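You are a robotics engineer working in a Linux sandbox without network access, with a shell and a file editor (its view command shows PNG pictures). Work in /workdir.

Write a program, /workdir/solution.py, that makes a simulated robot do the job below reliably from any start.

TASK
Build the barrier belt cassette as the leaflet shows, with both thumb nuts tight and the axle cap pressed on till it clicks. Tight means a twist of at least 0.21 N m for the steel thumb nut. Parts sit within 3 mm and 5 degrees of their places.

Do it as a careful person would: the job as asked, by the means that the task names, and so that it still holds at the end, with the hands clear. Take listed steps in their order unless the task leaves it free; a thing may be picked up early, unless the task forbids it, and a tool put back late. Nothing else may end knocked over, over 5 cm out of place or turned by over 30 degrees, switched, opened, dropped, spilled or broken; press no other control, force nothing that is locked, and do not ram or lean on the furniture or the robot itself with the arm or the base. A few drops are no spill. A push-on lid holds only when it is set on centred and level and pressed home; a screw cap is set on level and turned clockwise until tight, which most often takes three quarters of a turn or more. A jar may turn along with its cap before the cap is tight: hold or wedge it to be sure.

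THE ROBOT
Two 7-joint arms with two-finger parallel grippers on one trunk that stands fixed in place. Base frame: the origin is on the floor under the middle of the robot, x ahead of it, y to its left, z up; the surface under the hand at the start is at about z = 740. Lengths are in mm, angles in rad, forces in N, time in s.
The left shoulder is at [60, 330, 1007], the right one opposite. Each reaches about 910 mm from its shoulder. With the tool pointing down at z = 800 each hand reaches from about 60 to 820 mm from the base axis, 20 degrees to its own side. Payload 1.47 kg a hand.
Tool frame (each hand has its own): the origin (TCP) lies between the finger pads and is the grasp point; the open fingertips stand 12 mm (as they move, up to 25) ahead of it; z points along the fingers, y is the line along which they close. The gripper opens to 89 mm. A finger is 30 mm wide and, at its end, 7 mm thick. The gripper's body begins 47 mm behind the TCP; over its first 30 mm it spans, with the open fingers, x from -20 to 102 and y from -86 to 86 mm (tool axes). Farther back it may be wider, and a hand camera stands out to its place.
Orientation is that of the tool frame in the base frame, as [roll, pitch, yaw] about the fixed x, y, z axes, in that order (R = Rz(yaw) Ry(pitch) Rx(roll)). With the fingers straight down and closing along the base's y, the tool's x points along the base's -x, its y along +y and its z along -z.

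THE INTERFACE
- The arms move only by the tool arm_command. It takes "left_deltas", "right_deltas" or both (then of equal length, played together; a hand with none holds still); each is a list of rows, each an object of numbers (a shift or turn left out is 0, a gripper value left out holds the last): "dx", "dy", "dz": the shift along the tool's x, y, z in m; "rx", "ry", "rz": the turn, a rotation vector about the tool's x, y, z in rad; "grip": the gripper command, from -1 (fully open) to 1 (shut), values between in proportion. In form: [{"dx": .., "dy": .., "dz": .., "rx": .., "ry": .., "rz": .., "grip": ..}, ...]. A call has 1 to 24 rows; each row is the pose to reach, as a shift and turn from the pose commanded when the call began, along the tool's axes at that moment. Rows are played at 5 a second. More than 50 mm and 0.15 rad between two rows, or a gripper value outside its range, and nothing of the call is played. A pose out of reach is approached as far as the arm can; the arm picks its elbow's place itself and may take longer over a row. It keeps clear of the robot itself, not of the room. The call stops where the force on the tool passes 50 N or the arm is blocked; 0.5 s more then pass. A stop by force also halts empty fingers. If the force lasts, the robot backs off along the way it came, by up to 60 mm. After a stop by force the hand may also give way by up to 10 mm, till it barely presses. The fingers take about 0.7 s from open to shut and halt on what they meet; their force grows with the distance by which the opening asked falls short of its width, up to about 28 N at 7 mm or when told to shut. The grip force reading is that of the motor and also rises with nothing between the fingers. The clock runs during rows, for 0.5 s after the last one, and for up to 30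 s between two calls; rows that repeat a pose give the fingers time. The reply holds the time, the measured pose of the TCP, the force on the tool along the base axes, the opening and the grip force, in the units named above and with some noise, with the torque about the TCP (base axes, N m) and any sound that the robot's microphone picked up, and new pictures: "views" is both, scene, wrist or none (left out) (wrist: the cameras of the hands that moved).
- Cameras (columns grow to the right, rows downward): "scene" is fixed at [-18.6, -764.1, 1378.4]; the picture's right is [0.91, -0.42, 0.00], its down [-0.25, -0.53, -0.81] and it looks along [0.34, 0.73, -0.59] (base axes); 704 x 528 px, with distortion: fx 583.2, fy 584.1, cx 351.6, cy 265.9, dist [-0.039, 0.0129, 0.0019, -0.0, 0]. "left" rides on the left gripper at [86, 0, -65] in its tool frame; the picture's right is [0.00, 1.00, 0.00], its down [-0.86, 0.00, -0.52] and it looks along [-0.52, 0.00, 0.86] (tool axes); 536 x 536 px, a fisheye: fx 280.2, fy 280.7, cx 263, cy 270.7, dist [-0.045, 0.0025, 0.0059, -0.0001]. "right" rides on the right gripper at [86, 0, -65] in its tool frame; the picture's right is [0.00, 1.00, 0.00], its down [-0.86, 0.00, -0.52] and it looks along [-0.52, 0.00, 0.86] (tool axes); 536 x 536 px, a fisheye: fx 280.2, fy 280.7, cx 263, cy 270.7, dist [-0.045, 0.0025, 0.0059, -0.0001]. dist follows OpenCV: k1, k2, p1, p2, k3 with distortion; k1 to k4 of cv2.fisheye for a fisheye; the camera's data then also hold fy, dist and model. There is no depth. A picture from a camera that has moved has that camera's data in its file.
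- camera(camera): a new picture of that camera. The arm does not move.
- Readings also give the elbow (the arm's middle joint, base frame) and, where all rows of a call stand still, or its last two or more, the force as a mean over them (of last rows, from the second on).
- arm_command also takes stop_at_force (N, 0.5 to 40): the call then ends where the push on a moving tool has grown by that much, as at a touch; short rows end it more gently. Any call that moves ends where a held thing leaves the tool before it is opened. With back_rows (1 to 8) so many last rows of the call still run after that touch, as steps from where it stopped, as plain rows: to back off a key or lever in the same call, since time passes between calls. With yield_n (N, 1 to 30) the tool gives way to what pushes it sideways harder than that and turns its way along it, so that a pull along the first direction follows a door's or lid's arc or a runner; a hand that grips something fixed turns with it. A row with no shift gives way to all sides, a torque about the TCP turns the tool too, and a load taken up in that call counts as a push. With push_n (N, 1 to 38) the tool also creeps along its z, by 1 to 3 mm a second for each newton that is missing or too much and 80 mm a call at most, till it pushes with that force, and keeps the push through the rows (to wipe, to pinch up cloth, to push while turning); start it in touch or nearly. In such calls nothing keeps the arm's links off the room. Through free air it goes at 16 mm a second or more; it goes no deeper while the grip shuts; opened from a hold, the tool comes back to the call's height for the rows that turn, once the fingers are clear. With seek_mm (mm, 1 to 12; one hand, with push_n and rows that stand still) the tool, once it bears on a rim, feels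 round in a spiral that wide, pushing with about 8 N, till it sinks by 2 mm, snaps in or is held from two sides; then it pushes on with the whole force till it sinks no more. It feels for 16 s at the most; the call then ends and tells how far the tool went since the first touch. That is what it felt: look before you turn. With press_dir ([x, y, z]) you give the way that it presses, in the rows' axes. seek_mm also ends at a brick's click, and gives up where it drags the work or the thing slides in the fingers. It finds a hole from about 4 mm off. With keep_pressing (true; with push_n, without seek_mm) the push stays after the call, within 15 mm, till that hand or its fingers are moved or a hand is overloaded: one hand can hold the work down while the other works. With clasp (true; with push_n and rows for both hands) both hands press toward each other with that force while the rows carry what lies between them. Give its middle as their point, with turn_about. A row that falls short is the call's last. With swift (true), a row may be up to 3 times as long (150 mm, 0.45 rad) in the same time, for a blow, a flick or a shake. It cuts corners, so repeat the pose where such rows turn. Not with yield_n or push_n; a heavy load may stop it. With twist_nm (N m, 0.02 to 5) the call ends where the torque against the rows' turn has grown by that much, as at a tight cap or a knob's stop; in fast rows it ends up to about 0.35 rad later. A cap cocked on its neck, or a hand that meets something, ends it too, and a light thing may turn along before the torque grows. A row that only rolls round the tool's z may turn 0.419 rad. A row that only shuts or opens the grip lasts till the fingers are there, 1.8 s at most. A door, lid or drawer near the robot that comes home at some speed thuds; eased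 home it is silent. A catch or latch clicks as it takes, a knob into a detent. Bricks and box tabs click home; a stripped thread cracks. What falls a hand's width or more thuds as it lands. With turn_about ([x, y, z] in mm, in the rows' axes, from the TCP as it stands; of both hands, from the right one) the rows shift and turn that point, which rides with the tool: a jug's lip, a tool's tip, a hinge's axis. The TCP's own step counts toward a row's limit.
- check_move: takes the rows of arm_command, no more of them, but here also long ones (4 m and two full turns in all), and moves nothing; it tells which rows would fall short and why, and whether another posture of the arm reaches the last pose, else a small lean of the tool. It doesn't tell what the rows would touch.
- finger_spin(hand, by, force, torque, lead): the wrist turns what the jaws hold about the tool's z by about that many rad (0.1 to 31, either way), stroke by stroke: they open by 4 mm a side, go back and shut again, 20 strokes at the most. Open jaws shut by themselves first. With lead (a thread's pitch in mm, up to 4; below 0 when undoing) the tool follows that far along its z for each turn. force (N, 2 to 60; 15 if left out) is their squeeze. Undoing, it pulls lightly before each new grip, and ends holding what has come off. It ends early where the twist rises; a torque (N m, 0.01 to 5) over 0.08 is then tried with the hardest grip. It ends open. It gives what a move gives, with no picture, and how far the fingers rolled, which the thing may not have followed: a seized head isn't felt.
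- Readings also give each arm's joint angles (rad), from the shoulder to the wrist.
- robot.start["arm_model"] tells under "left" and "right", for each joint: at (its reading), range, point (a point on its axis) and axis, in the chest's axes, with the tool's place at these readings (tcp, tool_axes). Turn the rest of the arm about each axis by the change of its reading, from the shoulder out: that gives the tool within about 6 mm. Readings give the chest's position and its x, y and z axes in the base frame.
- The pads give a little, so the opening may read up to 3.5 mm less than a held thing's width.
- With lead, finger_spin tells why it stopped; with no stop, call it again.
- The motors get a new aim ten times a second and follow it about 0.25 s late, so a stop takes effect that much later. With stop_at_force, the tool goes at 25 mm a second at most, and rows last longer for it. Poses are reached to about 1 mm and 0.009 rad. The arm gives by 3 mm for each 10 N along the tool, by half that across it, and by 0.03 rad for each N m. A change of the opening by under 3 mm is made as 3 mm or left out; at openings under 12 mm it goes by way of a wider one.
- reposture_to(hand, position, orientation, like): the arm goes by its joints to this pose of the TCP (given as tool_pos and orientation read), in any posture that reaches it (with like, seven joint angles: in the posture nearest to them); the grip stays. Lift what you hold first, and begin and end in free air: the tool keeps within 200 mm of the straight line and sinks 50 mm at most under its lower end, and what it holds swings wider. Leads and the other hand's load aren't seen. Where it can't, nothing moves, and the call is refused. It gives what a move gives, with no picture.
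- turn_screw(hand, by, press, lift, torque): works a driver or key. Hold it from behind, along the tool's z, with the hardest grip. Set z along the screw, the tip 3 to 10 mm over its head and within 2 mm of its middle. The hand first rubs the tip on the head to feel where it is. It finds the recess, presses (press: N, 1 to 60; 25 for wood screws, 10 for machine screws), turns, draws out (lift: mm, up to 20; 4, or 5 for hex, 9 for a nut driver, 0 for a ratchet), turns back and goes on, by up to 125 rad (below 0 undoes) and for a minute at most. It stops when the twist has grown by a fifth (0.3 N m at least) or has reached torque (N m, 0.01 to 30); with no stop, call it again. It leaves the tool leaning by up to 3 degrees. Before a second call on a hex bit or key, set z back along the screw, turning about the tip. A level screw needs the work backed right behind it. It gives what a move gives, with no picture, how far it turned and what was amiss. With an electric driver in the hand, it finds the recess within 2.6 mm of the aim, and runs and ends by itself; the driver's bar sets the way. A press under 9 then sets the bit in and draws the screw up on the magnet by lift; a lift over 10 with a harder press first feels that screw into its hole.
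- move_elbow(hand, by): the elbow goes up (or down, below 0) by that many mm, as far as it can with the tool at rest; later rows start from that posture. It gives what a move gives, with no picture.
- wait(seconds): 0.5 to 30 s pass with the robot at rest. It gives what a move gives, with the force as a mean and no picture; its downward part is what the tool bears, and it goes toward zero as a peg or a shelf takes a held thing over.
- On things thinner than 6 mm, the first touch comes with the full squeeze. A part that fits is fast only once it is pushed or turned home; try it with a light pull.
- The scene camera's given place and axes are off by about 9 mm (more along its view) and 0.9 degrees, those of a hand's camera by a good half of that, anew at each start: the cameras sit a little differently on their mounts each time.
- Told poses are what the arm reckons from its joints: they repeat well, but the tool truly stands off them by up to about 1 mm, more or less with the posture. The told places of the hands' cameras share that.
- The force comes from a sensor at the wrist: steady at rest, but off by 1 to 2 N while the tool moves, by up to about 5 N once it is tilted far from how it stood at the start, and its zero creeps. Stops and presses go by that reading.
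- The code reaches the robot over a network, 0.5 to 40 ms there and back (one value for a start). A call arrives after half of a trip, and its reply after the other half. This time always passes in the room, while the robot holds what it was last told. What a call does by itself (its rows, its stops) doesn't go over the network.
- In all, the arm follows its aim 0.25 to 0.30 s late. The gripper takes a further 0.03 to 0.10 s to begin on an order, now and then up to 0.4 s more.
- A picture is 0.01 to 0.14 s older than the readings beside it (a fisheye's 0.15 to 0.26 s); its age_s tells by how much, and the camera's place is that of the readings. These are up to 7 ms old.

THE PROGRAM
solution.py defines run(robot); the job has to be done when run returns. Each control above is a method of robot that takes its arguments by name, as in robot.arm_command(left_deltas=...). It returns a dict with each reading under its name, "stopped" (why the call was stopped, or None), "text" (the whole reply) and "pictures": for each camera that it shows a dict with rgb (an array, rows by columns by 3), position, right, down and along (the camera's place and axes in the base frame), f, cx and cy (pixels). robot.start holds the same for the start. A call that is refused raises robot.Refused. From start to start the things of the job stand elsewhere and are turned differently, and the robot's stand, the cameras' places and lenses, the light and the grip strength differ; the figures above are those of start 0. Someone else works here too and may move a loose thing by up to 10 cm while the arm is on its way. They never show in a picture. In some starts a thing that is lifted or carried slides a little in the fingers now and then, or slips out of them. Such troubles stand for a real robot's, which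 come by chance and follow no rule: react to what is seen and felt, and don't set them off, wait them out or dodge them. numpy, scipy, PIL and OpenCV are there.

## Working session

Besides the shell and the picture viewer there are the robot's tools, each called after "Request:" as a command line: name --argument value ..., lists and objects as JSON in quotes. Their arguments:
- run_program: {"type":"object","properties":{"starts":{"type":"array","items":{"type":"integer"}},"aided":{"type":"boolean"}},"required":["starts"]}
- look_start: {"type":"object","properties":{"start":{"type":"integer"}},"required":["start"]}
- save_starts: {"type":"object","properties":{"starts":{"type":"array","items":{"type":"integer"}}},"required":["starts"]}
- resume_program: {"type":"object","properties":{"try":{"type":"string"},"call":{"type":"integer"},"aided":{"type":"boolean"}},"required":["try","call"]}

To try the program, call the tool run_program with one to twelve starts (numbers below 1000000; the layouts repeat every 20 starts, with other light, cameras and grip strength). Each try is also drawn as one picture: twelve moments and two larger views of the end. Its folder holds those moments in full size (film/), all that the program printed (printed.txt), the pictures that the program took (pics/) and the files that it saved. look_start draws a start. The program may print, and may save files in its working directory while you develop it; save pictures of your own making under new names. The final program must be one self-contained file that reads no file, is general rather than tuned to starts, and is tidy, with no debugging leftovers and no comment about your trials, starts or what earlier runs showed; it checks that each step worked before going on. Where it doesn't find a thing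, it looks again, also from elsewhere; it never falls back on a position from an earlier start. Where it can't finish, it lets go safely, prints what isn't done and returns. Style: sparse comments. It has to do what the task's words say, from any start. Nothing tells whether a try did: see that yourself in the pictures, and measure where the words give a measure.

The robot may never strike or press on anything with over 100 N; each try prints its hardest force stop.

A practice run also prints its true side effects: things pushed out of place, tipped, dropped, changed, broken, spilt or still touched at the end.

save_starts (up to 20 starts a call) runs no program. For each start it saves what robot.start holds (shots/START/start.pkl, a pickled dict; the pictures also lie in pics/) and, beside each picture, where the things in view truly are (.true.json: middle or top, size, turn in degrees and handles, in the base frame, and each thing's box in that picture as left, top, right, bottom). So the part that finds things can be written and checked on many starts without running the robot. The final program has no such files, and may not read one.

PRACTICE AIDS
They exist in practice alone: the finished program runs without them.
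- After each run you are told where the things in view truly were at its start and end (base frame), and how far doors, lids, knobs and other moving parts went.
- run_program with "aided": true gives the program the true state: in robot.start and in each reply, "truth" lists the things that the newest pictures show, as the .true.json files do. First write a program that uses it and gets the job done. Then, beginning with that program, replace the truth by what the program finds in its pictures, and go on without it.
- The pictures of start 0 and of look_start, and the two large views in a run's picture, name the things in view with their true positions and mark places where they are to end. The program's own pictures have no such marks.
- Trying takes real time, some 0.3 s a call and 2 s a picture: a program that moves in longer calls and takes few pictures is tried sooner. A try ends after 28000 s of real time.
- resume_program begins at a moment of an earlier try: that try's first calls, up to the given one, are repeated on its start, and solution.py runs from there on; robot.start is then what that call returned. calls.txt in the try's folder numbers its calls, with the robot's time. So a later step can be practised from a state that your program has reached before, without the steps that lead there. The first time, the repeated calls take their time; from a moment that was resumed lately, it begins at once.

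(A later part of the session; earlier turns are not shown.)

```bash
cd /workdir && cat src/b_vision.py
```

```text
# Vision

def ramp(value, zero, one):
    return np.clip((value - zero) / (one - zero), 0, 1)


def sample(image, pixels):
    rows = pixels.reshape(len(pixels), -1, 2).astype(np.float32)
    values = cv2.remap(image, rows, None, cv2.INTER_LINEAR)
    return values.reshape(pixels.shape[:-1] + image.shape[2:])


class View:
    """One picture of a hand camera."""

    def __init__(self, picture, arm):
        self.arm, self.hand, self.gap = arm, arm.pose, arm.gap
        self.told = shift(*np.subtract(picture['position'], (0, 0, TABLE_Z)))
        axes = np.array([picture['right'], picture['down'], picture['along']], float).T
        self.told[:3, :3] = Rotation.from_matrix(axes).as_matrix()
        self.focal = np.array([picture['f'], picture['fy']])
        self.centre = np.array([picture['cx'], picture['cy']])
        self.lens = np.r_[picture['dist'][::-1], 1]
        self.image = cv2.GaussianBlur(np.asarray(picture['rgb'], np.float32), (0, 0), 0.6)
        self.colours = self.classify()

    @property
    def eye(self):
        return self.told @ self.arm.mount

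    def classify(self):
        """How well each pixel matches each colour, judged against the table's own."""
        red, green, blue = cv2.split(np.log(cv2.GaussianBlur(self.image, (0, 0), 0.7) + 8))
        warm, cool, light = red - green, blue - green, np.maximum(red, green)
        table = (warm < -0.13) & (cool - warm > 0.1) & (cool < 0.2) & (light > 4)
        if table.sum() < 500:
            raise Failed('the table is not in view')
        teal = np.median(warm[table])
        warm, cool, light = warm - teal, cool - np.median(cool[table]), light - np.median(light[table])
        return {
            'table': ramp(warm, 0.18, 0.11) * ramp(np.abs(cool), 0.17, 0.09) * ramp(light, -0.9, -0.7),
            'grey': ramp(warm, 0.1, 0.18) * ramp(warm, 0.5, 0.4) * ramp(np.abs(cool), 0.2, 0.13) * ramp(light, -0.7, -0.5),
            'brown': ramp(warm, 0.34, 0.44) * ramp(warm, 0.9, 0.8) * ramp(cool, -0.1, -0.17) * ramp(cool, -0.58, -0.45),
            'yellow': ramp(cool, -0.35, -0.5),
            'red': ramp(warm, 0.75, 0.95),
            'blue': ramp(cool, 0.15, 0.28),
            'dark': ramp(light, -0.1, -0.5),
        }

    def pixels(self, seen):
        """Projects points given in the camera's frame."""
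        off = np.hypot(seen[..., 0], seen[..., 1]) + 1e-9
        angle = np.arctan2(off, seen[..., 2])
        return seen[..., :2] * (angle * np.polyval(self.lens, angle ** 2) / off)[..., None] * self.focal + self.centre

    def project(self, points):
        return self.pixels(carry(inverse(self.eye), points))

    def inside(self, pixels):
        size = self.image.shape[0]
        return (np.abs(pixels - size / 2).max(-1) < size / 2 - 5) & (np.linalg.norm(pixels - size / 2, axis=-1) < 0.53 * size)

    def shows(self, points, things=()):
        """Which points are in the picture and hidden neither by the hand nor by the (shape, pose) things."""
        eye = self.eye[:3, 3]
        shown = self.inside(self.project(points))
        for solids, pose, margin in [(gripper(self.gap)[:-2], self.hand, 0.8)] + [
                (shape.solids, pose, -0.15) for shape, pose in things]:
            local = inverse(pose)
            shown &= ~blocked(carry(local, points), carry(local, eye), solids, margin)
        return shown

    def nearest_edges(self, seen, width):
        """For model edges in the camera's frame: the picture's edge next to each, its normal, and if there is one."""
        at = self.pixels(seen[:, :3])
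        along = self.pixels(seen[:, :3] + 0.1 * seen[:, 3:]) - at
        along /= np.linalg.norm(along, axis=1, keepdims=True) + 1e-9
        across = along[:, ::-1] * (-1, 1)
        offsets = np.arange(-width - 1.5, width + 1.51, 0.25)
        lanes = at[:, None] + offsets[:, None] * across[:, None]
        profile = sum(sample(self.image, lanes + step * along[:, None]) for step in (-1, 0, 1)) / 3
        slope = np.linalg.norm(profile[:, 6:] - profile[:, :-6], axis=2)
        before, middle, after = slope[:, :-2], slope[:, 1:-1], slope[:, 2:]
        offsets = offsets[4:-4]
        merit = ((middle >= before) & (middle > after)) * middle * np.exp(-0.5 * (offsets / width) ** 2)
        best = np.arange(len(at)), merit.argmax(1)
        bend = np.minimum(before[best] - 2 * middle[best] + after[best], -1e-6)
        offset = offsets[best[1]] + 0.125 * np.clip((before[best] - after[best]) / bend, -2, 2)
        return at + offset[:, None] * across, across, merit.max(1) > 11


Sighting = namedtuple('Sighting', 'view shape place others', defaults=[()])


def fit(sightings, spread, widths=(4, 2.5, 1.5, 1.5), start=None):
    """Fits values, with the given spread about zero, so that each sighting's shape at place(values) lies on
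    the picture's edges. Returns them and, for each sighting, the share of its edges that were found."""
    spread = np.array(spread, float)
    values = np.zeros(len(spread)) if start is None else np.array(start, float)
    for width in widths:
        pairs = []
        for view, shape, place, others in sightings:
            pose = place(values)
            edges = shape.edges(carry(inverse(pose), view.eye[:3, 3]))
            edges = edges[view.shows(carry(pose, edges[:, :3]), [(shape, pose), *others])]
            if len(edges) < 6:
                return values, np.zeros(len(sightings))
            lens = inverse(view.eye)
            pairs.append((view, place, lens, edges[:, :3], *view.nearest_edges(move_edges(lens @ pose, edges), width)))

        def misses(trial):
            return [((view.pixels(carry(lens @ place(trial), points)) - target) * across).sum(1)
                    for view, place, lens, points, target, across, _ in pairs]

        found = np.concatenate([pair[-1] for pair in pairs])
        miss = np.concatenate(misses(values))
        slopes = np.array([np.concatenate(misses(values + step)) - miss for step in np.diag(spread * 0.01)]).T / 0.01
        change = np.zeros(len(values))
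        for scale in np.geomspace(width, max(0.35, width / 6), 6):
            weight = found / (1 + ((miss + slopes @ change) / scale) ** 2) / max(0.6, width / 3) ** 2
            change = -np.linalg.solve(slopes.T @ (weight[:, None] * slopes) + np.eye(len(values)),
                                      slopes.T @ (weight * miss) + values / spread)
        values = values + change * spread
    return values, np.array([np.mean(pair[-1] & (np.abs(miss) < 0.9)) for pair, miss in zip(pairs, misses(values))])


def refine(view, shape, pose, others=(), spread=(5, 5, 0.1, 0.5), widths=(4, 2.5, 1.5, 1.5)):
    """Fits x, y, yaw and height of a standing thing."""
    def place(values):
        return pose @ flat(*values)
    values, support = fit([Sighting(view, shape, place, others)], spread, widths)
    return place(values), support[0]


def colour_match(view, shape, pose, others=()):
    """The worst share of a group of the shape's spots that have their colour."""
    shares = [1.0]
    for groups, hiding, unseen in ((shape.spots, others, 0.0), (shape.ground, [(shape, pose), *others], 1.0)):
        for colour, spots in groups:
            points = carry(pose, spots[:, :3])
            points = points[view.shows(points, hiding)]
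            enough = len(points) >= len(spots) / 3
            shares.append(sample(view.colours[colour], view.project(points)).mean() if enough else unseen)
    return min(shares)


def candidates(view, shape, around, reach, yaws, step=2.0, count=4):
    """The likeliest poses of a standing shape within reach of a pose, by edge directions and colours."""
    edges = np.vstack(shape.rims)
    edges = edges[np.abs(edges[:, 5]) < 0.5][::len(edges) // 130 + 1]
    spots = shape.spots + shape.ground
    probes = [(None, edges, 1)] + [(colour, points, 1 / len(spots)) for colour, points in spots]
    inner = int(reach / step)
    border = int(max(np.hypot(*points[:, :2].T).max() for _, points, _ in probes) / step) + 2
    axis = np.arange(-inner - border, inner + border + 1) * step
    grid = np.stack(np.meshgrid(axis, axis, [0], indexing='ij'), -1)[:, :, 0] + around[:3, 3]
    planes, layers = {}, {}

    def layer(z, channel):
        if z not in planes:
            pixels = view.project(grid + (0, 0, z))
            scale = step * view.focal[0] / max(view.eye[2, 3] - around[2, 3] - z, 50)
            image = np.log(sample(cv2.GaussianBlur(view.image, (0, 0), 0.4 * scale), pixels) + 20)
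            dx, dy = np.gradient(image, axis=(0, 1))
            tensor = np.dstack([(dx * dx - dy * dy).sum(2), 2 * (dx * dy).sum(2)])
            tensor *= (view.inside(pixels) / ((dx * dx + dy * dy).sum(2) + 0.012))[..., None]
            planes[z] = pixels, cv2.GaussianBlur(tensor, (0, 0), 0.6)
        if (z, channel) not in layers:
            pixels, tensor = planes[z]
            layers[z, channel] = (sample(view.colours[channel], pixels) if channel in view.colours else
                                  tensor @ np.float32([-np.cos(channel * TURN / 12), -np.sin(channel * TURN / 12)]))
        return layers[z, channel]

    scores = np.zeros((len(yaws), 2 * inner + 1, 2 * inner + 1), np.float32)
    for score, yaw in zip(scores, yaws):
        for colour, part, weight in probes:
            total = np.zeros_like(score)
            for x, y, z, tx, ty, _ in move_edges(spin(z=yaw), part):
                i, j = border + round(x / step), border + round(y / step)
                channel = colour or round(np.arctan2(ty, tx) * 12 / np.pi) % 12
                total += layer(round(z), channel)[i:i + len(score), j:j + len(score)]
            score += total * (weight / len(part))
    best, found = scores.max(0), []
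    for _ in range(count):
        i, j = np.unravel_index(best.argmax(), best.shape)
        x, y, z = grid[border + i, border + j]
        found.append((flat(x, y, yaws[scores[:, i, j].argmax()], z), best[i, j]))
        cv2.circle(best, (int(j), int(i)), int(16 / step), -1, -1)
    return found


def best_quarter(views, shape, pose):
    """Settles which way round a nearly square thing stands."""
    turns = [pose @ spin(z=quarter * TURN / 4) for quarter in range(4)]
    return max(turns, key=lambda turned: sum(refine(view, shape, turned, widths=(1.5,))[1] for view in views))


def calibrate(views, far_views, shape, around):
    """Finds how the camera sits on its mount from views of one thing. Returns the thing's pose and support."""
    arm = views[0].arm
    arm.mount = np.eye(4)
    poses = [candidates(view, shape, around, 36, np.arange(120) * TURN / 120, count=1)[0][0] for view in views]
    poses = [refine(view, shape, pose, spread=(5, 5, 0.05, 10), widths=(5, 4, 3, 2))[0]
             for view, pose in zip(views, poses)]
    terms = np.vstack([np.c_[np.eye(3)[:, :2], -view.told[:3, :3]] for view in views])
    x, y, *offset = np.linalg.lstsq(terms, np.concatenate([pose[:3, 3] for pose in poses]), rcond=None)[0]
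    arm.mount = shift(*offset)
    pose = best_quarter(views, shape, flat(x, y, yaw_of(poses[0])))

    def placer(eye):
        return lambda values: eye @ inverse(nudge(values)) @ inverse(eye) @ pose @ flat(*values[6:])

    for used in (views, views + [view for view in far_views if apart(view.eye, pose) < 330]):
        values, support = fit([Sighting(view, shape, placer(view.eye)) for view in used],
                              (3, 3, 3, 0.01, 0.01, 0.01, 3, 3, 0.05), (3, 2, 1.5, 1.5))
        arm.mount, pose = arm.mount @ nudge(values), pose @ flat(*values[6:])
    return pose, support[:len(views)].min()
```

```bash
cd /workdir && cat src/c_arm.py src/d_bench.py
```

```text
# Arms

class Arm:
    def __init__(self, robot, side, readings):
        self.robot, self.side, self.readings = robot, side, readings
        self.sign = 1 if side == 'left' else -1
        self.shoulder = np.array([60.0, 330.0 * self.sign])
        self.mount = np.eye(4)
        self.resync()

    def read(self, name):
        return np.array(self.readings[f'{self.side}_{name}'], float)

    @property
    def pose(self):
        pose = shift(*self.read('tool_pos') - (0, 0, TABLE_Z))
        pose[:3, :3] = Rotation.from_euler('xyz', self.read('orientation')).as_matrix()
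        return pose

    @property
    def gap(self):
        return float(self.read('finger_gap'))

    @property
    def force(self):
        """The force on the tool along its own axes."""
        return self.read('contact_force') @ self.pose[:3, :3]

    @property
    def torque(self):
        return self.read('torque') @ self.pose[:3, :3]

    def call(self, name, **arguments):
        reply = getattr(self.robot, name)(**arguments)
        self.readings.update(reply)
        return reply

    def resync(self):
        self.aim, self.samples = self.pose, 1

    def look(self):
        self.play([self.aim])
        picture = self.call('camera', camera=self.side)['pictures'][self.side]
        return View(picture, self)

    def reach(self, pose):
        """How far out from the shoulder the wrist stands."""
        return float(np.hypot(*(carry(pose, (0, 0, -247))[:2] - self.shoulder)))

    def bearing(self, pose):
        x, y = pose[:2, 3] - self.shoulder
        return np.arctan2(y, x)

    def roll(self, pose):
        """The wrist's turn, counted from its dead zone where the camera faces the shoulder."""
        return (yaw_of(pose) - self.bearing(pose)) % TURN

    def rolled(self, pose, roll):
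        """The pose, turned about the upright to a roll."""
        return shift(*pose[:3, 3]) @ spin(z=roll - self.roll(pose)) @ shift(*-pose[:3, 3]) @ pose

    def play(self, poses, gap=None, **options):
        """Plays poses as rows. Returns whether the arm got to the last one."""
        for first in range(0, len(poses), 24):
            part, rows = poses[first:first + 24], []
            for pose in part:
                six = six_of(inverse(self.aim) @ pose) / (1000, 1000, 1000, 1, 1, 1)
                rows.append(dict(zip(('dx', 'dy', 'dz', 'rx', 'ry', 'rz'), map(float, six))))
                if gap is not None:
                    rows[-1]['grip'] = float(np.clip(1 - 2 * gap / FULL_GAP, -1, 1))
            reply = self.call('arm_command', **{f'{self.side}_deltas': rows}, **options)
            miss = six_of(inverse(part[-1]) @ self.pose)
            if reply['stopped'] or np.linalg.norm(miss[:3]) > 3 or np.linalg.norm(miss[3:]) > 0.03:
                self.resync()
                return False
            self.aim = part[-1]
            if np.linalg.norm(self.read('contact_force')) < 3:
                self.samples = min(self.samples + 1, 6)
                self.aim = self.aim @ nudge(miss / self.samples)
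        return True

    def path(self, start, goal, step=40.0):
        """A straight line whose turn keeps out of the wrist's dead zone."""
        turn = self.roll(goal) + self.bearing(goal) - self.roll(start) - self.bearing(start)
        direct = (turn + np.pi) % TURN - np.pi
        turn = direct if abs(direct) < 0.2 else turn
        rest = six_of(inverse(spin(z=turn) @ start) @ goal)[3:]
        way = goal[:3, 3] - start[:3, 3]
        count = int(np.ceil(max(1, np.linalg.norm(way) / step, (abs(turn) + np.linalg.norm(rest)) / 0.13)))
        poses = []
        for share in np.arange(1, count + 1) / count:
            poses.append(spin(z=turn * share) @ start @ spin(*rest * share))
            poses[-1][:3, 3] = start[:3, 3] + way * share
        return poses

    def go(self, *goals, step=40.0, gap=None, **options):
        poses = [self.aim]
        for goal in goals:
            poses += self.path(poses[-1], goal, step)
        return self.play(poses[1:] + poses[-1:], gap, **options)

    def set_gap(self, gap):
        self.play([self.aim] * 2, gap)

    def rise(self, height):
        if self.aim[2, 3] < height - 5:
            self.go(at_height(self.aim, height))

    def swing(self, goal):
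        """Goes by the joints into the plain elbow-up posture."""
        like = [-self.sign * self.bearing(goal), -0.2, 0, 2.1, 0, 1.2, self.sign * (self.roll(goal) - np.pi)]
        try:
            self.call('reposture_to', hand=self.side, position=(goal[:3, 3] + (0, 0, TABLE_Z)).tolist(),
                      orientation=Rotation.from_matrix(goal[:3, :3]).as_euler('xyz').tolist(),
                      like=[float(angle) for angle in like])
        except self.robot.Refused:
            return self.go(goal)
        self.resync()
        return np.linalg.norm(self.pose[:3, 3] - goal[:3, 3]) < 5

    def park(self):
        return self.swing(flat(390, 530 * self.sign, np.pi, 400) @ DOWN)


# The parts and their places

Hold = namedtuple('Hold', 'tool width')


def grasp(width, tip, turn=0, tilt=0, roll=0, off=0):
    """The tool's pose on a part, with the fingertips at a height over the part's foot. Angles in degrees."""
    lean = spin(x=deg(roll)) @ spin(y=deg(tilt))
    return Hold(flat(0, 0, deg(turn), tip) @ DOWN @ lean @ shift(-off, 0, -tip_reach(width)), width)


Kind = namedtuple('Kind', 'turns foot merit holds')
ROUND = 24
KINDS = {
    'pad': Kind(2, 0, 0.6, [grasp(20, 5), grasp(12, 5, 90)]),
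    'bush': Kind(ROUND, 0, 1.35, [grasp(23.8, 6)]),
    'drum': Kind(ROUND, 0, 0.8, [grasp(54, 4)]),
    'roller': Kind(ROUND, 12, 0.9, [grasp(16.6, 74)]),
    'spool': Kind(ROUND, 0, 0.6, [grasp(55.5, 35)]),
    'pillar': Kind(ROUND, 12, 0.9, [grasp(15.6, 76)]),
    'panel': Kind(2, 12, 0.5, [grasp(4, 70)]),
    'lid': Kind(4, 0, 0.8, [grasp(31.4, 8.5, turn) for turn in (0, 30, 60)]),
    'nut': Kind(ROUND, 0, 1.2, [grasp(29, 5)]),
    'cap': Kind(ROUND, 0, 0.8, [grasp(22, 4)]),
}

Step = namedtuple('Step', 'kind seat entry hold', defaults=[None])
STEPS = [
    # The hand only fits between the rods if it takes a pad across its corners.
    Step('pad', shift(25, 0, PLATE), POCKET_TOP, grasp(23.3, 9.5, 32, 11, 2.4, -1)),
    Step('pad', shift(-25, 0, PLATE), POCKET_TOP, grasp(23.3, 10, 147, 9.45, -2.4, -0.3)),
    Step('bush', shift(z=PLATE), AXLE_TOP),
    Step('drum', shift(z=26), AXLE_TOP),
    *(Step('roller', shift(*at, PLATE), PIN_TOP) for at in PINS),
    Step('spool', shift(z=39.5), AXLE_TOP),
    Step('bush', shift(z=89.5), AXLE_TOP),
    *(Step('pillar', shift(*at, PLATE), STUD_TOP if at in STUDS else ROD_TOP) for at in CORNERS),
    *(Step('panel', raised(slot, PLATE), SLOT_TOP) for slot in SLOTS),
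    Step('lid', shift(z=105.5), AXLE_TOP - 1),
    *(Step('nut', shift(*at, 111.5), STUD_TOP) for at in STUDS),
    Step('cap', shift(z=125.5), AXLE_TOP),
]


@dataclass(eq=False)
class Thing:
    kind: str
    pose: np.ndarray
    merit: float = 0.0

    @property
    def shape(self):
        return SHAPES[self.kind]

    @property
    def cloud(self):
        return carry(self.pose, self.shape.cloud)


def sight(view, kind, around, reach, others=(), count=6):
    """The parts of a kind that a view seems to show, the surest first; a merit over 1 is a find."""
    shape, (turns, foot, merit, _) = SHAPES[kind], KINDS[kind]
    yaws = [0] if turns == ROUND else np.arange(0, TURN / turns, deg(15 if kind == 'pad' else 5))
    things = []
    for pose, score in candidates(view, shape, shift(*around[:2, 3], foot), reach, yaws, count=count):
        pose, support = refine(view, shape, pose, others, (3, 3, 0.1 if turns < ROUND else 1e-4, 0.3), (2.5, 1.5))
        things.append(Thing(kind, at_height(pose, foot), score * support * colour_match(view, shape, pose, others) / merit))
    return sorted(things, key=lambda thing: -thing.merit)


def overlap(a, b):
    """Whether two sightings claim the same room."""
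    return any(np.hypot(*(one.cloud[:, :2] - other.pose[:2, 3]).T).min() < 14 for one, other in ((a, b), (b, a)))


def carve(views):
    """Points on whatever stands on or beside the table: all room through which no view saw the table."""
    grid = np.stack(np.meshgrid(np.arange(100, 900, 10), np.arange(-800, 700, 10), np.arange(0, 260, 20),
                                indexing='ij'), -1).astype(float)
    free = np.zeros(grid.shape[:3], bool)
    for view in views:
        ground = np.maximum(view.colours['table'], view.colours['brown']) > 0.5
        ground = ndimage.binary_opening(ground, iterations=2).astype(np.float32)
        free |= sample(ground, view.project(grid)) > 0.5
    before_table = (np.cumsum(free[:, :, 0], axis=0) == 0) & free[:, :, 0].any(0)
    solid = (np.cumsum(free, axis=2) == 0) & ~before_table[..., None]
    return grid[solid & ~ndimage.binary_erosion(solid, border_value=1)]


class Bench:
    """What is known about the table: the loose parts, the cassette so far, and the rest."""

    def __init__(self):
        self.things, self.clutter = [], np.zeros((0, 3))
        self.base, self.built, self.todo = None, SHAPES['base'], list(STEPS)

    def register(self, views):
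        """Takes in the parts that views show; what they should have shown and don't ranks last."""
        seen = []
        for view in views:
            middle = shift(*view.eye[:3, 3] - 50 * view.hand[:3, 0])
            for thing in self.things:
                thing.merit = min(thing.merit, 0.8) if apart(thing.pose, middle) < 160 else thing.merit
            for kind in {step.kind for step in self.todo}:
                seen += [thing for thing in sight(view, kind, middle, 230) if thing.merit > 0.8]
        ranked, self.things = sorted(seen + self.things, key=lambda thing: -thing.merit), []
        for thing in ranked:
            if (len(self.stock(thing.kind)) < sum(step.kind == thing.kind for step in self.todo)
                    and apart(thing.pose, self.base) > 65 and not any(overlap(thing, other) for other in self.things)):
                self.things.append(thing)

    def stock(self, kind):
        return [thing for thing in self.things if thing.kind == kind]

    def map_clutter(self, views):
        points = carve(views)
        known = np.vstack([carry(self.base, self.built.cloud)] + [thing.cloud for thing in self.things])
        self.clutter = points[cKDTree(known[:, :2]).query(points[:, :2])[0] > 24]

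    def around(self, thing):
        """The things near one, as (shape, pose)."""
        near = [(other.shape, other.pose) for other in self.things if other is not thing] + [(self.built, self.base)]
        return [(shape, pose) for shape, pose in near if apart(pose, thing.pose) < 220]

    def room(self, tool, gaps, others):
        """A rating of the room that the hand has at a pose."""
        points = np.vstack([np.zeros((0, 3))] + [carry(pose, shape.cloud) for shape, pose in others])
        return (2 * min(12, *(clearance(tool, gap, points) for gap in gaps))
                + min(20, clearance(tool, max(gaps), self.clutter)))

    def follow(self, thing, view):
        """Corrects a part's pose from a view. Returns whether it is still about where it was."""
        others, turns = self.around(thing), KINDS[thing.kind].turns
        near = sight(view, thing.kind, thing.pose, 24, others, 2)[0].pose
        turn = (yaw_of(near) - yaw_of(thing.pose) + np.pi / turns) % (TURN / turns) - np.pi / turns
        starts = thing.pose, shift(*near[:3, 3]) @ spin(z=yaw_of(thing.pose) + turn * (turns < ROUND))
        spread = 3, 3, 0.05 if turns < ROUND else 1e-4, 0.3
        pose, support = max((refine(view, thing.shape, start, others, spread) for start in starts), key=lambda found: found[1])
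        colour = colour_match(view, thing.shape, pose, others)
        log('  follow', pose, support, colour)  #DEV
        if support < 0.45 or colour < 0.3:
            return False
        thing.pose = at_height(pose, KINDS[thing.kind].foot)
        return True

    def follow_base(self, view, others=()):
        """Corrects the base's pose from a view. Returns whether it was seen."""
        pose, support = refine(view, self.built, self.base, others, (3, 3, 0.03, 0.6))
        if support < 0.5:
            log('  base?', pose, support)  #DEV
            yaws = yaw_of(self.base) + deg(np.arange(-44, 45, 4))
            pose = candidates(view, self.built, self.base, 120, yaws, count=1)[0][0]
            pose, support = refine(view, self.built, pose, others, (3, 3, 0.05, 0.6))
        if support < 0.5:
            return False
        bare = Shape(self.built.solids, SHAPES['base'].rims, SHAPES['base'].flanks)
        self.base, own = refine(view, bare, pose, others, (1, 1, 0.01, 0.3), (1.5, 1.5))
        log('  base', pose, support, self.base, own)  #DEV
        return True

    def follow_seat(self, view, seat, others):
        """Corrects the base's pose from close by, so that it is right at one seat whatever the camera's tilt."""
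        def place(values):
            return self.base @ seat @ nudge(values) @ inverse(seat)
        values, support = fit([Sighting(view, self.built, place, others)], (1.5, 1.5, 1, 0.006, 0.006, 0.01))
        log('  seat', values * (1, 1, 1, 57, 57, 57), support)  #DEV
        if support[0] > 0.5:
            self.base = place(values * (1, 1, 1, 0, 0, 1))

    def follow_held(self, view, kind, held):
        """A part's pose in the fingers, from a view. It can slide and turn between them, but not leave their middle."""
        pivot = shift(z=tip_reach(view.gap) - 5)

        def moved(values):
            return pivot @ nudge(values) @ inverse(pivot) @ held

        sighting = Sighting(view, HELD_SHAPES[kind], lambda values: view.hand @ moved(values), [(self.built, self.base)])
        twist = 0.03 if kind in ('pad', 'lid') else 0.003
        values, support = fit([sighting], (1.2, 0.5, 0.1, 0.003, 0.005, twist))
        log('  held', values * (1, 1, 1, 57, 57, 57), support)  #DEV
        if kind == 'pad':
            # The hand has no room to make up for a pad's tilt.
            change = inverse(held) @ moved(values)
            return held @ flat(*change[:2, 3], yaw_of(change), change[2, 3])
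        return moved(values * (1, 1, 1, 0, 1, kind == 'lid'))
```

```bash
cd /workdir && cat src/e_job.py src/dev.py build.py lg
```

```text
# The job

TRAVEL = 165.0
OPEN, LET_GO = 10.0, 6.0
SURVEY = {'right': [(380, -470), (560, -400), (560, -150), (380, -150)], 'left': [(380, 300), (560, 300), (470, 100)]}
FEEL = [(0, 0)] + [tuple(point[:2]) for radius in (0.9, 1.8) for point in ring(radius, 0, 4)]
TAPS = [(0, 0), (0, 0), (0.6, 0), (-0.6, 0), (0, 0.6), (0, -0.6), (1.2, 0), (-1.2, 0)] + FEEL[1:5]


def turns_of(pose, kind):
    count = KINDS[kind].turns
    return [pose @ spin(z=turn * TURN / count) for turn in range(count)]


@dataclass
class Move:
    """One part on its way: seat is in the base's frame, held is the part's pose in the tool's."""
    arm: Arm
    step: Step
    hold: Hold
    thing: Thing
    seat: np.ndarray
    held: np.ndarray = None

    @property
    def holding(self):
        return self.held is not None and abs(self.arm.gap - self.hold.width) < 2.5


class Job:
    def __init__(self, robot):
        readings = dict(robot.start)
        self.arms = [Arm(robot, side, readings) for side in ('right', 'left')]
        self.bench, self.busy, self.misses = Bench(), None, []

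    def use(self, arm):
        if self.busy not in (None, arm):
            self.busy.rise(260)
            self.busy.park()
        self.busy = arm

    # Looking round

    def scan(self, arm):
        self.use(arm)
        views = []
        for x, y in SURVEY[arm.side]:
            arm.swing(camera_over(x, y, -arm.sign * TURN / 4, 375))
            views.append(arm.look())
        return views

    def survey(self):
        bench, views, close = self.bench, [], []
        for arm in self.arms:
            arm.park()
        for arm in self.arms:
            wide = self.scan(arm)
            if bench.base is None:
                finds = [candidates(view, bench.built, shift(440, -50), 250, np.arange(72) * TURN / 72, 3, 1)[0]
                         for view in wide]
                bench.base = max(finds, key=lambda find: find[1])[0]
            around = []
            for roll, height in ((60, 300), (140, 265), (220, 300), (300, 265))[::arm.sign]:
                arm.go(camera_over(*bench.base[:2, 3], arm.bearing(bench.base) + deg(roll), height) @ shift(x=20))
                around.append(arm.look())
            bench.base, support = calibrate(around, wide, bench.built, bench.base)
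            log('calibrated', arm.side, six_of(arm.mount) * (1, 1, 1, 100, 100, 100), bench.base, support)  #DEV
            if support < 0.5:
                raise Failed('the base was not found')
            views, close = views + wide, close + around
        bench.register(views)
        bench.map_clutter(views + close)

    def look_over(self, arm, pose):
        self.use(arm)
        arm.rise(260)
        arm.swing(camera_over(*pose[:2, 3], arm.bearing(pose) - arm.sign * TURN / 4, 375))
        arm.set_gap(FULL_GAP)
        view = arm.look()
        self.bench.follow_base(view)
        self.bench.register([view])
        log('  looked over', [(thing.kind, thing.pose[:2, 3].round(), round(float(thing.merit), 1)) for thing in self.bench.things if apart(thing.pose, pose) < 200])  #DEV

    # Planning

    def best_turn(self, arm, poses, hold, play, others):
        """Of poses in which a part looks the same, the one that suits the hand best, and its rating."""
        def rating(pose):
            tool = pose @ hold.tool
            margin, reach = np.degrees(np.pi - abs(arm.roll(tool) - np.pi)), arm.reach(tool)
            twist = 0.2 * max(0, (100 if reach < 260 else 60) - margin) + 2 * max(0, 12 - margin)
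            stretch = 0.3 * max(0, reach - 620, 240 - reach) + max(0, 185 - reach)
            misses = sum(25 + 75 * (tool[:3, 0] @ miss[:3, 0] > 0.9)
                         for other, miss in self.misses if other is arm and apart(tool, miss) < 15)
            return self.bench.room(tool, (hold.width, hold.width + play), others) - twist - stretch - misses
        return max(((rating(pose), pose) for pose in poses), key=lambda pair: pair[0])

    def plan(self):
        """The best choice of arm, part and hold for the next step; the two pads go in either order."""
        bench, plans = self.bench, []
        for arm, step in product(self.arms, [step for step in bench.todo if step.hold] or bench.todo[:1]):
            seats = turns_of(bench.base @ step.seat, step.kind)[:1 if step.hold else None]
            for hold in [step.hold] if step.hold else KINDS[step.kind].holds:
                at_seat, seat = self.best_turn(arm, seats, hold, LET_GO, [] if step.hold else [(bench.built, bench.base)])
                for thing in bench.stock(step.kind):
                    at_part, pose = self.best_turn(arm, turns_of(thing.pose, step.kind), hold, OPEN, bench.around(thing))
                    rating = 2 * at_seat + at_part + 5 * (arm is self.busy) + 30 * min(thing.merit, 1.1)
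                    rating -= 0.3 * max(0, -arm.sign * pose[1, 3] - 20)
                    plans.append((rating, pose, Move(arm, step, hold, thing, inverse(bench.base) @ seat)))
        rating, pose, move = max(plans, key=lambda plan: plan[0])
        move.thing.pose = pose
        log('  rating', rating, 'clearance', min(clearance(pose @ move.hold.tool, move.hold.width + OPEN, points) for points in [bench.clutter] + [carry(p, s.cloud) for s, p in bench.around(move.thing)]))  #DEV
        return move

    # Picking up

    def pick(self, move):
        arm, hold, thing = move.arm, move.hold, move.thing
        self.use(arm)
        arm.rise(TRAVEL + 45)
        arm.swing(at_height(thing.pose @ hold.tool, TRAVEL + 45))
        arm.set_gap(hold.width + OPEN)
        reach_in = thing.shape.height - hold.tool[2, 3] + tip_reach(hold.width)
        if not self.bench.follow(thing, arm.look()):
            raise Failed('it is no longer there')
        if not arm.go(raised(thing.pose @ hold.tool, reach_in + 14)):
            raise Failed('the way to it is blocked')
        if not self.bench.follow(thing, arm.look()):
            raise Failed('it is no longer there')
        tool = thing.pose @ hold.tool
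        if not arm.go(raised(tool, reach_in + 5), tool, step=4, stop_at_force=5):
            raise Failed('the fingers met something')
        arm.set_gap(0)
        move.held = nudge(six_of(inverse(arm.pose) @ tool) * (1, 0, 1, 0, 1, 0)) @ inverse(hold.tool)
        log('  gripped', arm.gap, arm.read('contact_force'))  #DEV
        if not move.holding:
            raise Failed('the grip missed')
        lifted = arm.go(raised(arm.aim, 30), step=10) and arm.go(raised(tool, TRAVEL - thing.pose[2, 3]))
        if not (lifted and move.holding):
            raise Failed('it did not come up')

    # Fitting

    def over_seat(self, move, height, x=0.0, y=0.0):
        return self.bench.base @ at_height(move.seat, height) @ inverse(move.held) @ shift(x, y)

    def level(self, move):
        """The height of the held part's foot."""
        return (inverse(self.bench.base) @ move.arm.pose @ move.held)[2, 3]

    def take_aim(self, move):
        """Looks straight down on the cassette, with the part held beside it."""
        arm, bench, kind = move.arm, self.bench, move.step.kind
        goal = self.over_seat(move, TRAVEL)
        spot = goal.copy()
        spot[:2, 3] = (flat(*bench.base[:2, 3], yaw_of(goal)) @ shift(x=95 if kind == 'lid' else 80))[:2, 3]
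        if not arm.go(arm.rolled(spot, arm.roll(goal))) or not move.holding:
            raise Failed('it did not get to the cassette')
        view = arm.look()
        move.held = bench.follow_held(view, kind, move.held)
        if not bench.follow_base(view, [(SHAPES[kind], view.hand @ move.held)]):
            raise Failed('the base is out of sight')

    def descend(self, move, height, aside=0.0):
        arm = move.arm
        if not (arm.go(self.over_seat(move, TRAVEL, aside), self.over_seat(move, AXLE_TOP + 6, aside))
                and arm.go(self.over_seat(move, height, aside), step=5, stop_at_force=5)):
            raise Failed('the way down is blocked')

    def tap_in(self, move):
        """Taps a pad down till it finds its pocket, lightly so that it doesn't turn in the fingers."""
        arm, rim = move.arm, move.step.entry
        self.descend(move, rim + 15, aside=-3)
        free = arm.torque
        free_force = arm.force  #DEV
        if not arm.go(self.over_seat(move, rim + 9, -1.5), self.over_seat(move, rim + 4), step=3, stop_at_force=6):
            raise Failed('the way down is blocked')
        for x, y in TAPS:
            arm.go(self.over_seat(move, rim + 8, x, y), self.over_seat(move, rim + 4, x, y))
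            arm.resync()
            view = arm.look()
            self.bench.follow_seat(view, move.seat, [(SHAPES['pad'], view.hand @ move.held)])
            hover, rubbing = arm.force, (arm.torque - free)[1]
            if abs(rubbing) > 0.12:
                # Lean the palm away from the rod that it rubs on.
                move.held = move.held @ spin(*move.hold.tool[:3, 1] * deg(-0.4) * np.sign(rubbing))
            rows = [self.over_seat(move, rim + 1.2, x, y)]
            torque = arm.torque  #DEV
            for depth in (1.2, 2.4, 3.6):
                arm.play(rows + [self.over_seat(move, rim - depth, x, y)] * 2)
                rows = []
                log('  tap', x, y, depth, (inverse(self.bench.base @ move.seat) @ arm.pose @ move.held)[:3, 3] @ spin(z=yaw_of(move.hold.tool))[:3, :3] * (-1, 1, 1), 'hover', hover - free_force, rubbing, 'F', arm.force - hover, 'T', arm.torque - torque)  #DEV
                if hover[2] - arm.force[2] > 2:
                    break
            if not move.holding:
                raise Failed('it slipped')
            if self.level(move) < rim - 1.3:
                arm.look()  #DEV
                return
        raise Failed('it does not go in')

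    def feed_on(self, move):
        """Sets a part on its rod or into its slot, feeling round if it sticks, and lets it down."""
        arm, (kind, seat, entry) = move.arm, move.step
        self.descend(move, entry + 4)
        inside = max(entry - {'nut': 2, 'cap': 2}.get(kind, 7), seat[2, 3] + 0.5)
        for x, y in FEEL:
            arm.go(self.over_seat(move, entry + 3, x, y))
            free = arm.go(self.over_seat(move, min(inside, entry - 4), x, y), step=1.5, stop_at_force=7)
            log('  enter', x, y, free, self.level(move), arm.force, arm.read('torque'))  #DEV
            if not move.holding:
                raise Failed('it slipped')
            if self.level(move) < inside + 1.2:
                break
        else:
            raise Failed('it does not go in')
        if kind in ('nut', 'cap'):
            return
        # The palm must stay above the axle, so the lowest rings slide the rest of the way.
        bottom = max(seat[2, 3] - 2, AXLE_TOP + 5 - 47 - move.hold.tool[2, 3] if kind in ('bush', 'drum') else 0)
        free = arm.go(self.over_seat(move, min(bottom + 6, inside), x, y), step=5, stop_at_force=9) and \
            arm.go(self.over_seat(move, bottom, x, y), step=1.5, stop_at_force=6)
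        log('  lowered', free, self.level(move), bottom, arm.force)  #DEV
        if self.level(move) > bottom + 4.5:
            raise Failed('it sticks on the way down')

    def insert(self, move):
        for _ in range(3):
            try:
                self.take_aim(move)
                return self.tap_in(move) if move.step.kind == 'pad' else self.feed_on(move)
            except Failed as trouble:
                log('  trouble', trouble, move.arm.pose, move.arm.gap, move.arm.force)  #DEV
                move.arm.look()  #DEV
                if not move.holding:
                    raise
                if self.level(move) < TRAVEL - 5:
                    move.arm.go(raised(move.arm.aim, TRAVEL - self.level(move)), step=5, stop_at_force=12)
        raise Failed('it does not go in')

    def tighten(self, move):
        arm = move.arm
        for _ in range(6):
            reply = arm.call('finger_spin', hand=arm.side, by=31, force=15, torque=0.27, lead=1.25)
            arm.resync()
            log('  spun', inverse(self.bench.base) @ arm.pose @ move.held, arm.gap)  #DEV
            if 'torque asked' in reply['text']:
                return
        raise Failed('it does not get tight')

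    def press(self, move):
        arm = move.arm
        arm.set_gap(move.hold.width + LET_GO)
        arm.go(raised(arm.aim, 20))
        arm.set_gap(0)
        arm.go(raised(arm.aim, -25), step=2, stop_at_force=4)
        log('  touch', arm.pose)  #DEV
        arm.play([arm.aim] * 14, push_n=38, yield_n=5)
        log('  pressed', arm.pose, arm.read('contact_force'))  #DEV
        arm.go(raised(arm.aim, 25))

    def let_go(self, move):
        arm = move.arm
        move.held = None
        arm.set_gap(max(arm.gap, move.hold.width + LET_GO))
        if not arm.go(at_height(arm.aim, max(AXLE_TOP + 45, arm.aim[2, 3] + 40)), step=5, stop_at_force=8):
            raise Failed('the hand caught on the cassette')

    def seated(self, step, view):
        bench, shape = self.bench, SHAPES[step.kind]
        bench.follow_base(view, [(shape, bench.base @ step.seat)])
        seat, others = bench.base @ step.seat, [(bench.built, bench.base)]
        pose, support = refine(view, shape, seat, others, (0.6, 0.6, 0.03, 2))
        colour = colour_match(view, Shape([], [], spots=shape.spots[:1]), pose, others)
        log('  seated', inverse(seat) @ pose, support, colour)  #DEV
        return support > 0.4 and colour > 0.4 and abs(pose[2, 3] - seat[2, 3]) < 4

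    def fit_part(self, move):
        self.pick(move)
        self.insert(move)
        if move.step.kind == 'nut':
            self.tighten(move)
        if move.step.kind == 'cap':
            self.press(move)
        self.let_go(move)
        if not self.seated(move.step, move.arm.look()):
            raise Failed('it is not in its place')

    def do_next(self):
        bench, self.misses = self.bench, []
        for _ in range(5):
            move = self.plan()
            log(len(STEPS) - len(bench.todo), move.step.kind, move.step.seat[:2, 3], move.arm.side, move.thing.pose, 'rolls', np.degrees([move.arm.roll(move.thing.pose @ move.hold.tool), move.arm.roll(bench.base @ move.seat @ move.hold.tool)]).round(), move.arm.readings['time_s'])  #DEV
            try:
                self.fit_part(move)
                break
            except Failed as trouble:
                log('  TROUBLE', trouble, move.arm.pose, move.arm.gap, move.arm.read('contact_force'))  #DEV
                move.arm.look()  #DEV
                if move.holding or str(trouble) in ('it is not in its place',):
                    raise
                if move.held is None:
                    self.misses.append((move.arm, move.thing.pose @ move.hold.tool))
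                where = move.thing.pose if move.held is None else move.arm.pose
                move.arm.set_gap(move.hold.width + OPEN)
                bench.things.remove(move.thing)
                self.look_over(move.arm, where)
        else:
            raise Failed('no more tries')
        bench.things.remove(move.thing)
        bench.built += SHAPES[move.step.kind].moved(move.step.seat)
        bench.todo = [step for step in bench.todo if step is not move.step]


import pickle, base64, zlib, traceback
np.set_printoptions(precision=2, suppress=True, linewidth=200)
CALLS = [0]


def log(*items):
    out = []
    for i in items:
        if isinstance(i, np.ndarray) and i.shape == (4, 4):
            out.append('(%.1f %.1f %.1f @%.1f)' % (*i[:3, 3], np.degrees(yaw_of(i))))
        elif isinstance(i, (float, np.floating)):
            out.append('%.2f' % i)
        else:
            out.append(str(i))
    with open('log.txt', 'a') as f:
        f.write('[%d] ' % CALLS[0] + ' '.join(out) + '\n')


_call, _view = Arm.call, View.__init__


def call(self, name, **arguments):
    CALLS[0] += 1
    reply = _call(self, name, **arguments)
    if name != 'camera':
        text = ' '.join(l for l in reply['text'].split('\n') if not l.startswith(('left_', 'right_', 'chest', 'time_s', 'head pan', 'stops so far')) and 'joints allow' not in l and 'by as much as was asked; the comm' not in l)
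        if text.strip(): log('    >', name, text[:300].replace('; the commanded pose is now the measured one', ''))
    with open('trace.txt', 'a') as f:
        f.write('%d %s %s t%.1f %s gap %.1f F %s T %s %s\n' % (CALLS[0], self.side, name, self.readings['time_s'], self.pose[:3, 3], self.gap, self.read('contact_force'), self.read('torque'), self.read('joint angles')))
    return reply


def view(self, picture, arm):
    with open('views.txt', 'a') as f:
        f.write(repr((CALLS[0], arm.side, arm.gap, arm.pose.tolist(), arm.mount.tolist())) + '\n')
    _view(self, picture, arm)


Arm.call, View.__init__ = call, view


def dump(job):
    b = job.bench
    state = dict(calls=CALLS[0], mounts=[a.mount for a in job.arms], busy=job.arms.index(job.busy), base=b.base,
                 done=len(STEPS) - len(b.todo), left=[i for i, t in enumerate(STEPS) if any(t is u for u in b.todo)], things=[(t.kind, t.pose, t.merit) for t in b.things], clutter=b.clutter.astype(np.int16))
    pickle.dump(state, open('state%02d.pkl' % state['done'], 'wb'))


def load(job, text):
    s, b = pickle.loads(zlib.decompress(base64.b64decode(text))), job.bench
    CALLS[0] = s['calls']
    for a, m in zip(job.arms, s['mounts']):
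        a.mount = m
    job.busy, b.base, b.clutter = job.arms[s['busy']], s['base'], s['clutter'].astype(float)
    b.things = [Thing(*t) for t in s['things']]
    b.todo = [STEPS[i] for i in s['left']]
    for i, step in enumerate(STEPS):
        if i not in s['left']:
            b.built += SHAPES[step.kind].moved(step.seat)


def run(robot):
    job = Job(robot)
    try:
        if STATE:
            load(job, STATE)
        else:
            job.survey()
        while True:
            dump(job)
            if not job.bench.todo or len(STEPS) - len(job.bench.todo) >= UNTIL:
                break
            job.do_next()
    except Exception:
        log(traceback.format_exc()[-700:])
        print('FAILED')
import sys,base64,zlib,pickle,glob
# build.py UNTIL [run done]
src=''.join(open(f'src/{n}.py').read() for n in ('a_core','b_shapes','b_vision','c_arm','d_bench','e_job'))
state=''
if len(sys.argv)>2:
    f=glob.glob(f'runs/{sys.argv[2]}*/**/state{int(sys.argv[3]):02d}.pkl',recursive=True)[0];raw=open(f,'rb').read()
    print(f,'resume at call',pickle.loads(raw)['calls']);state=base64.b64encode(zlib.compress(raw)).decode()
open('solution.py','w').write(src+open('src/dev.py').read()+f'\nUNTIL={sys.argv[1]}\nSTATE={state!r}\n')
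compile(open('solution.py').read(),'s','exec')
#!/bin/bash
for d in runs/$1*; do echo "== $d"; grep -v "^\[[0-9]*\]     > arm_command  {" $d/log.txt | grep -v '^ \|^Traceback' | cut -c1-${2:-170}; done
```

```bash
cd /workdir && python3 build.py 19 && ls start0/pics runs | head -80 && cat lab.py
```

```text
runs:
002_start0
003_start10
004_start10
005_start10
006_start17
007_start20
007_start21
007_start22
007_start23
007_start24
007_start25
007_start26
007_start27
007_start28
007_start29
008_start0
009_start0
010_start0
011_start0
012_start0
013_start0
014_start1
014_start10
014_start2
014_start4
015_start1
016_start1
017_start1
017_start10
017_start2
017_start3
017_start4
017_start5
017_start6
017_start7
017_start8
017_start9

start0/pics:
000_left.json
000_left.png
000_right.json
000_right.png
000_scene.json
000_scene.png
import glob,os,json,time,pickle
exec(''.join(open(f'/workdir/src/{n}.py').read() for n in ('a_core','b_shapes','b_vision','c_arm','d_bench')))
from geo import save
TRUTH=json.load(open('/workdir/truth20.json'))
NOM=shift(86,0,-65);NOM[:3,:3]=Rotation.from_matrix(np.array([[0,1,0],[-.8548,0,-.5189],[-.5189,0,.8548]]).T).as_matrix()
class FakeArm:
    def __init__(s,side): s.side=side;s.mount=np.eye(4);s.gap=88.8;s.pose=np.eye(4)
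def views(folder,gap=88.8):
    arms={k:FakeArm(k) for k in ('left','right')};out={'left':[],'right':[]}
    for f in sorted(glob.glob(folder+'/pics/*.png')):
        n=os.path.basename(f)[:-4];side=n.split('_')[1]
        if side=='scene' or n.startswith('000'): continue
        p=json.load(open(f[:-4]+'.json'));p['rgb']=cv2.imread(f)[...,::-1]
        v=View(p,arms[side]);v.hand=v.told@inverse(NOM);v.name=n;out[side].append(v)
    return out
def truth(start,name): return [flat(t['centre'][0],t['centre'][1],deg(t['yaw']),t['foot_top_z'][0]-740) for t in TRUTH[str(start%20)] if t['name'].endswith(name)]
def show(v,things,s=3,box=None,pad=12):
    P=[]
    for shape,pose in things:
        e=shape.edges(carry(inverse(pose),v.eye[:3,3]));p=carry(pose,e[:,:3]);P.append(v.project(p[v.shows(p,things)]))
    uv=np.vstack(P) if P else np.zeros((0,2))
    if box is None: box=np.r_[np.maximum(uv.min(0)-pad,0),np.minimum(uv.max(0)+pad,535)].astype(int)
    box=np.array(box)
    im=cv2.resize(v.image[box[1]:box[3],box[0]:box[2]].clip(0,255).astype(np.uint8),None,fx=s,fy=s,interpolation=cv2.INTER_CUBIC)
    for p in uv: cv2.circle(im,tuple(int(a) for a in ((p-box[:2]+.5)*s-.5)*16),16,(255,0,255),-1,cv2.LINE_AA,4)
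    return im
def tile(ims,name='v/c1.png',cols=4,size=None):
    if size: ims=[cv2.resize(i,None,fx=size/max(i.shape[:2]),fy=size/max(i.shape[:2]),interpolation=cv2.INTER_AREA) for i in ims]
    h=max(i.shape[0] for i in ims);w=max(i.shape[1] for i in ims)
    ims=[np.pad(i,((0,h-i.shape[0]),(0,w-i.shape[1]),(0,0))) for i in ims]
    while len(ims)%cols: ims.append(ims[0]*0)
    save('/workdir/'+name,np.vstack([np.hstack(ims[i:i+cols]) for i in range(0,len(ims),cols)]))
np.set_printoptions(precision=2,suppress=True,linewidth=160)
def run_views(run):
    folder=sorted(glob.glob(f'/workdir/runs/{run}*'))[0]
    meta=[eval(l) for l in open(folder+'/views.txt')]
    files=[f for f in sorted(glob.glob(folder+'/pics/*.png')) if not os.path.basename(f).startswith('000')][-len(meta):]
    out={}
    for (call,side,gap,pose,mount),f in zip(meta,files):
        a=FakeArm(side);a.gap=gap;a.pose=np.array(pose);a.mount=np.array(mount)
        p=json.load(open(f[:-4]+'.json'));p['rgb']=cv2.imread(f)[...,::-1]
        try: out[call]=View(p,a)
        except Failed: print('no table',call)
    return out
def pic(v,box=(0,0,536,536),s=1): return show(v,[],s,box)
def built(n):
    b=SHAPES['base']
    for st in STEPS[:n]: b=b+SHAPES[st.kind].moved(st.seat)
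    return b
def ringfit(vs,x,y,r,z,solid):
    sh=Shape([solid],[ring(r,z,24)])
    pl=lambda v: shift(x+v[0],y+v[1],v[2])@np.diag([1+v[3]/r,1+v[3]/r,1,1])
    val,sup=fit([Sighting(v,sh,pl) for v in vs],(2,2,2,1),(2,1.5,1.5,1.5))
    print('   r %.2f z %.2f at %.2f %.2f'%(r+val[3],z+val[2],x+val[0],y+val[1]),sup)
```

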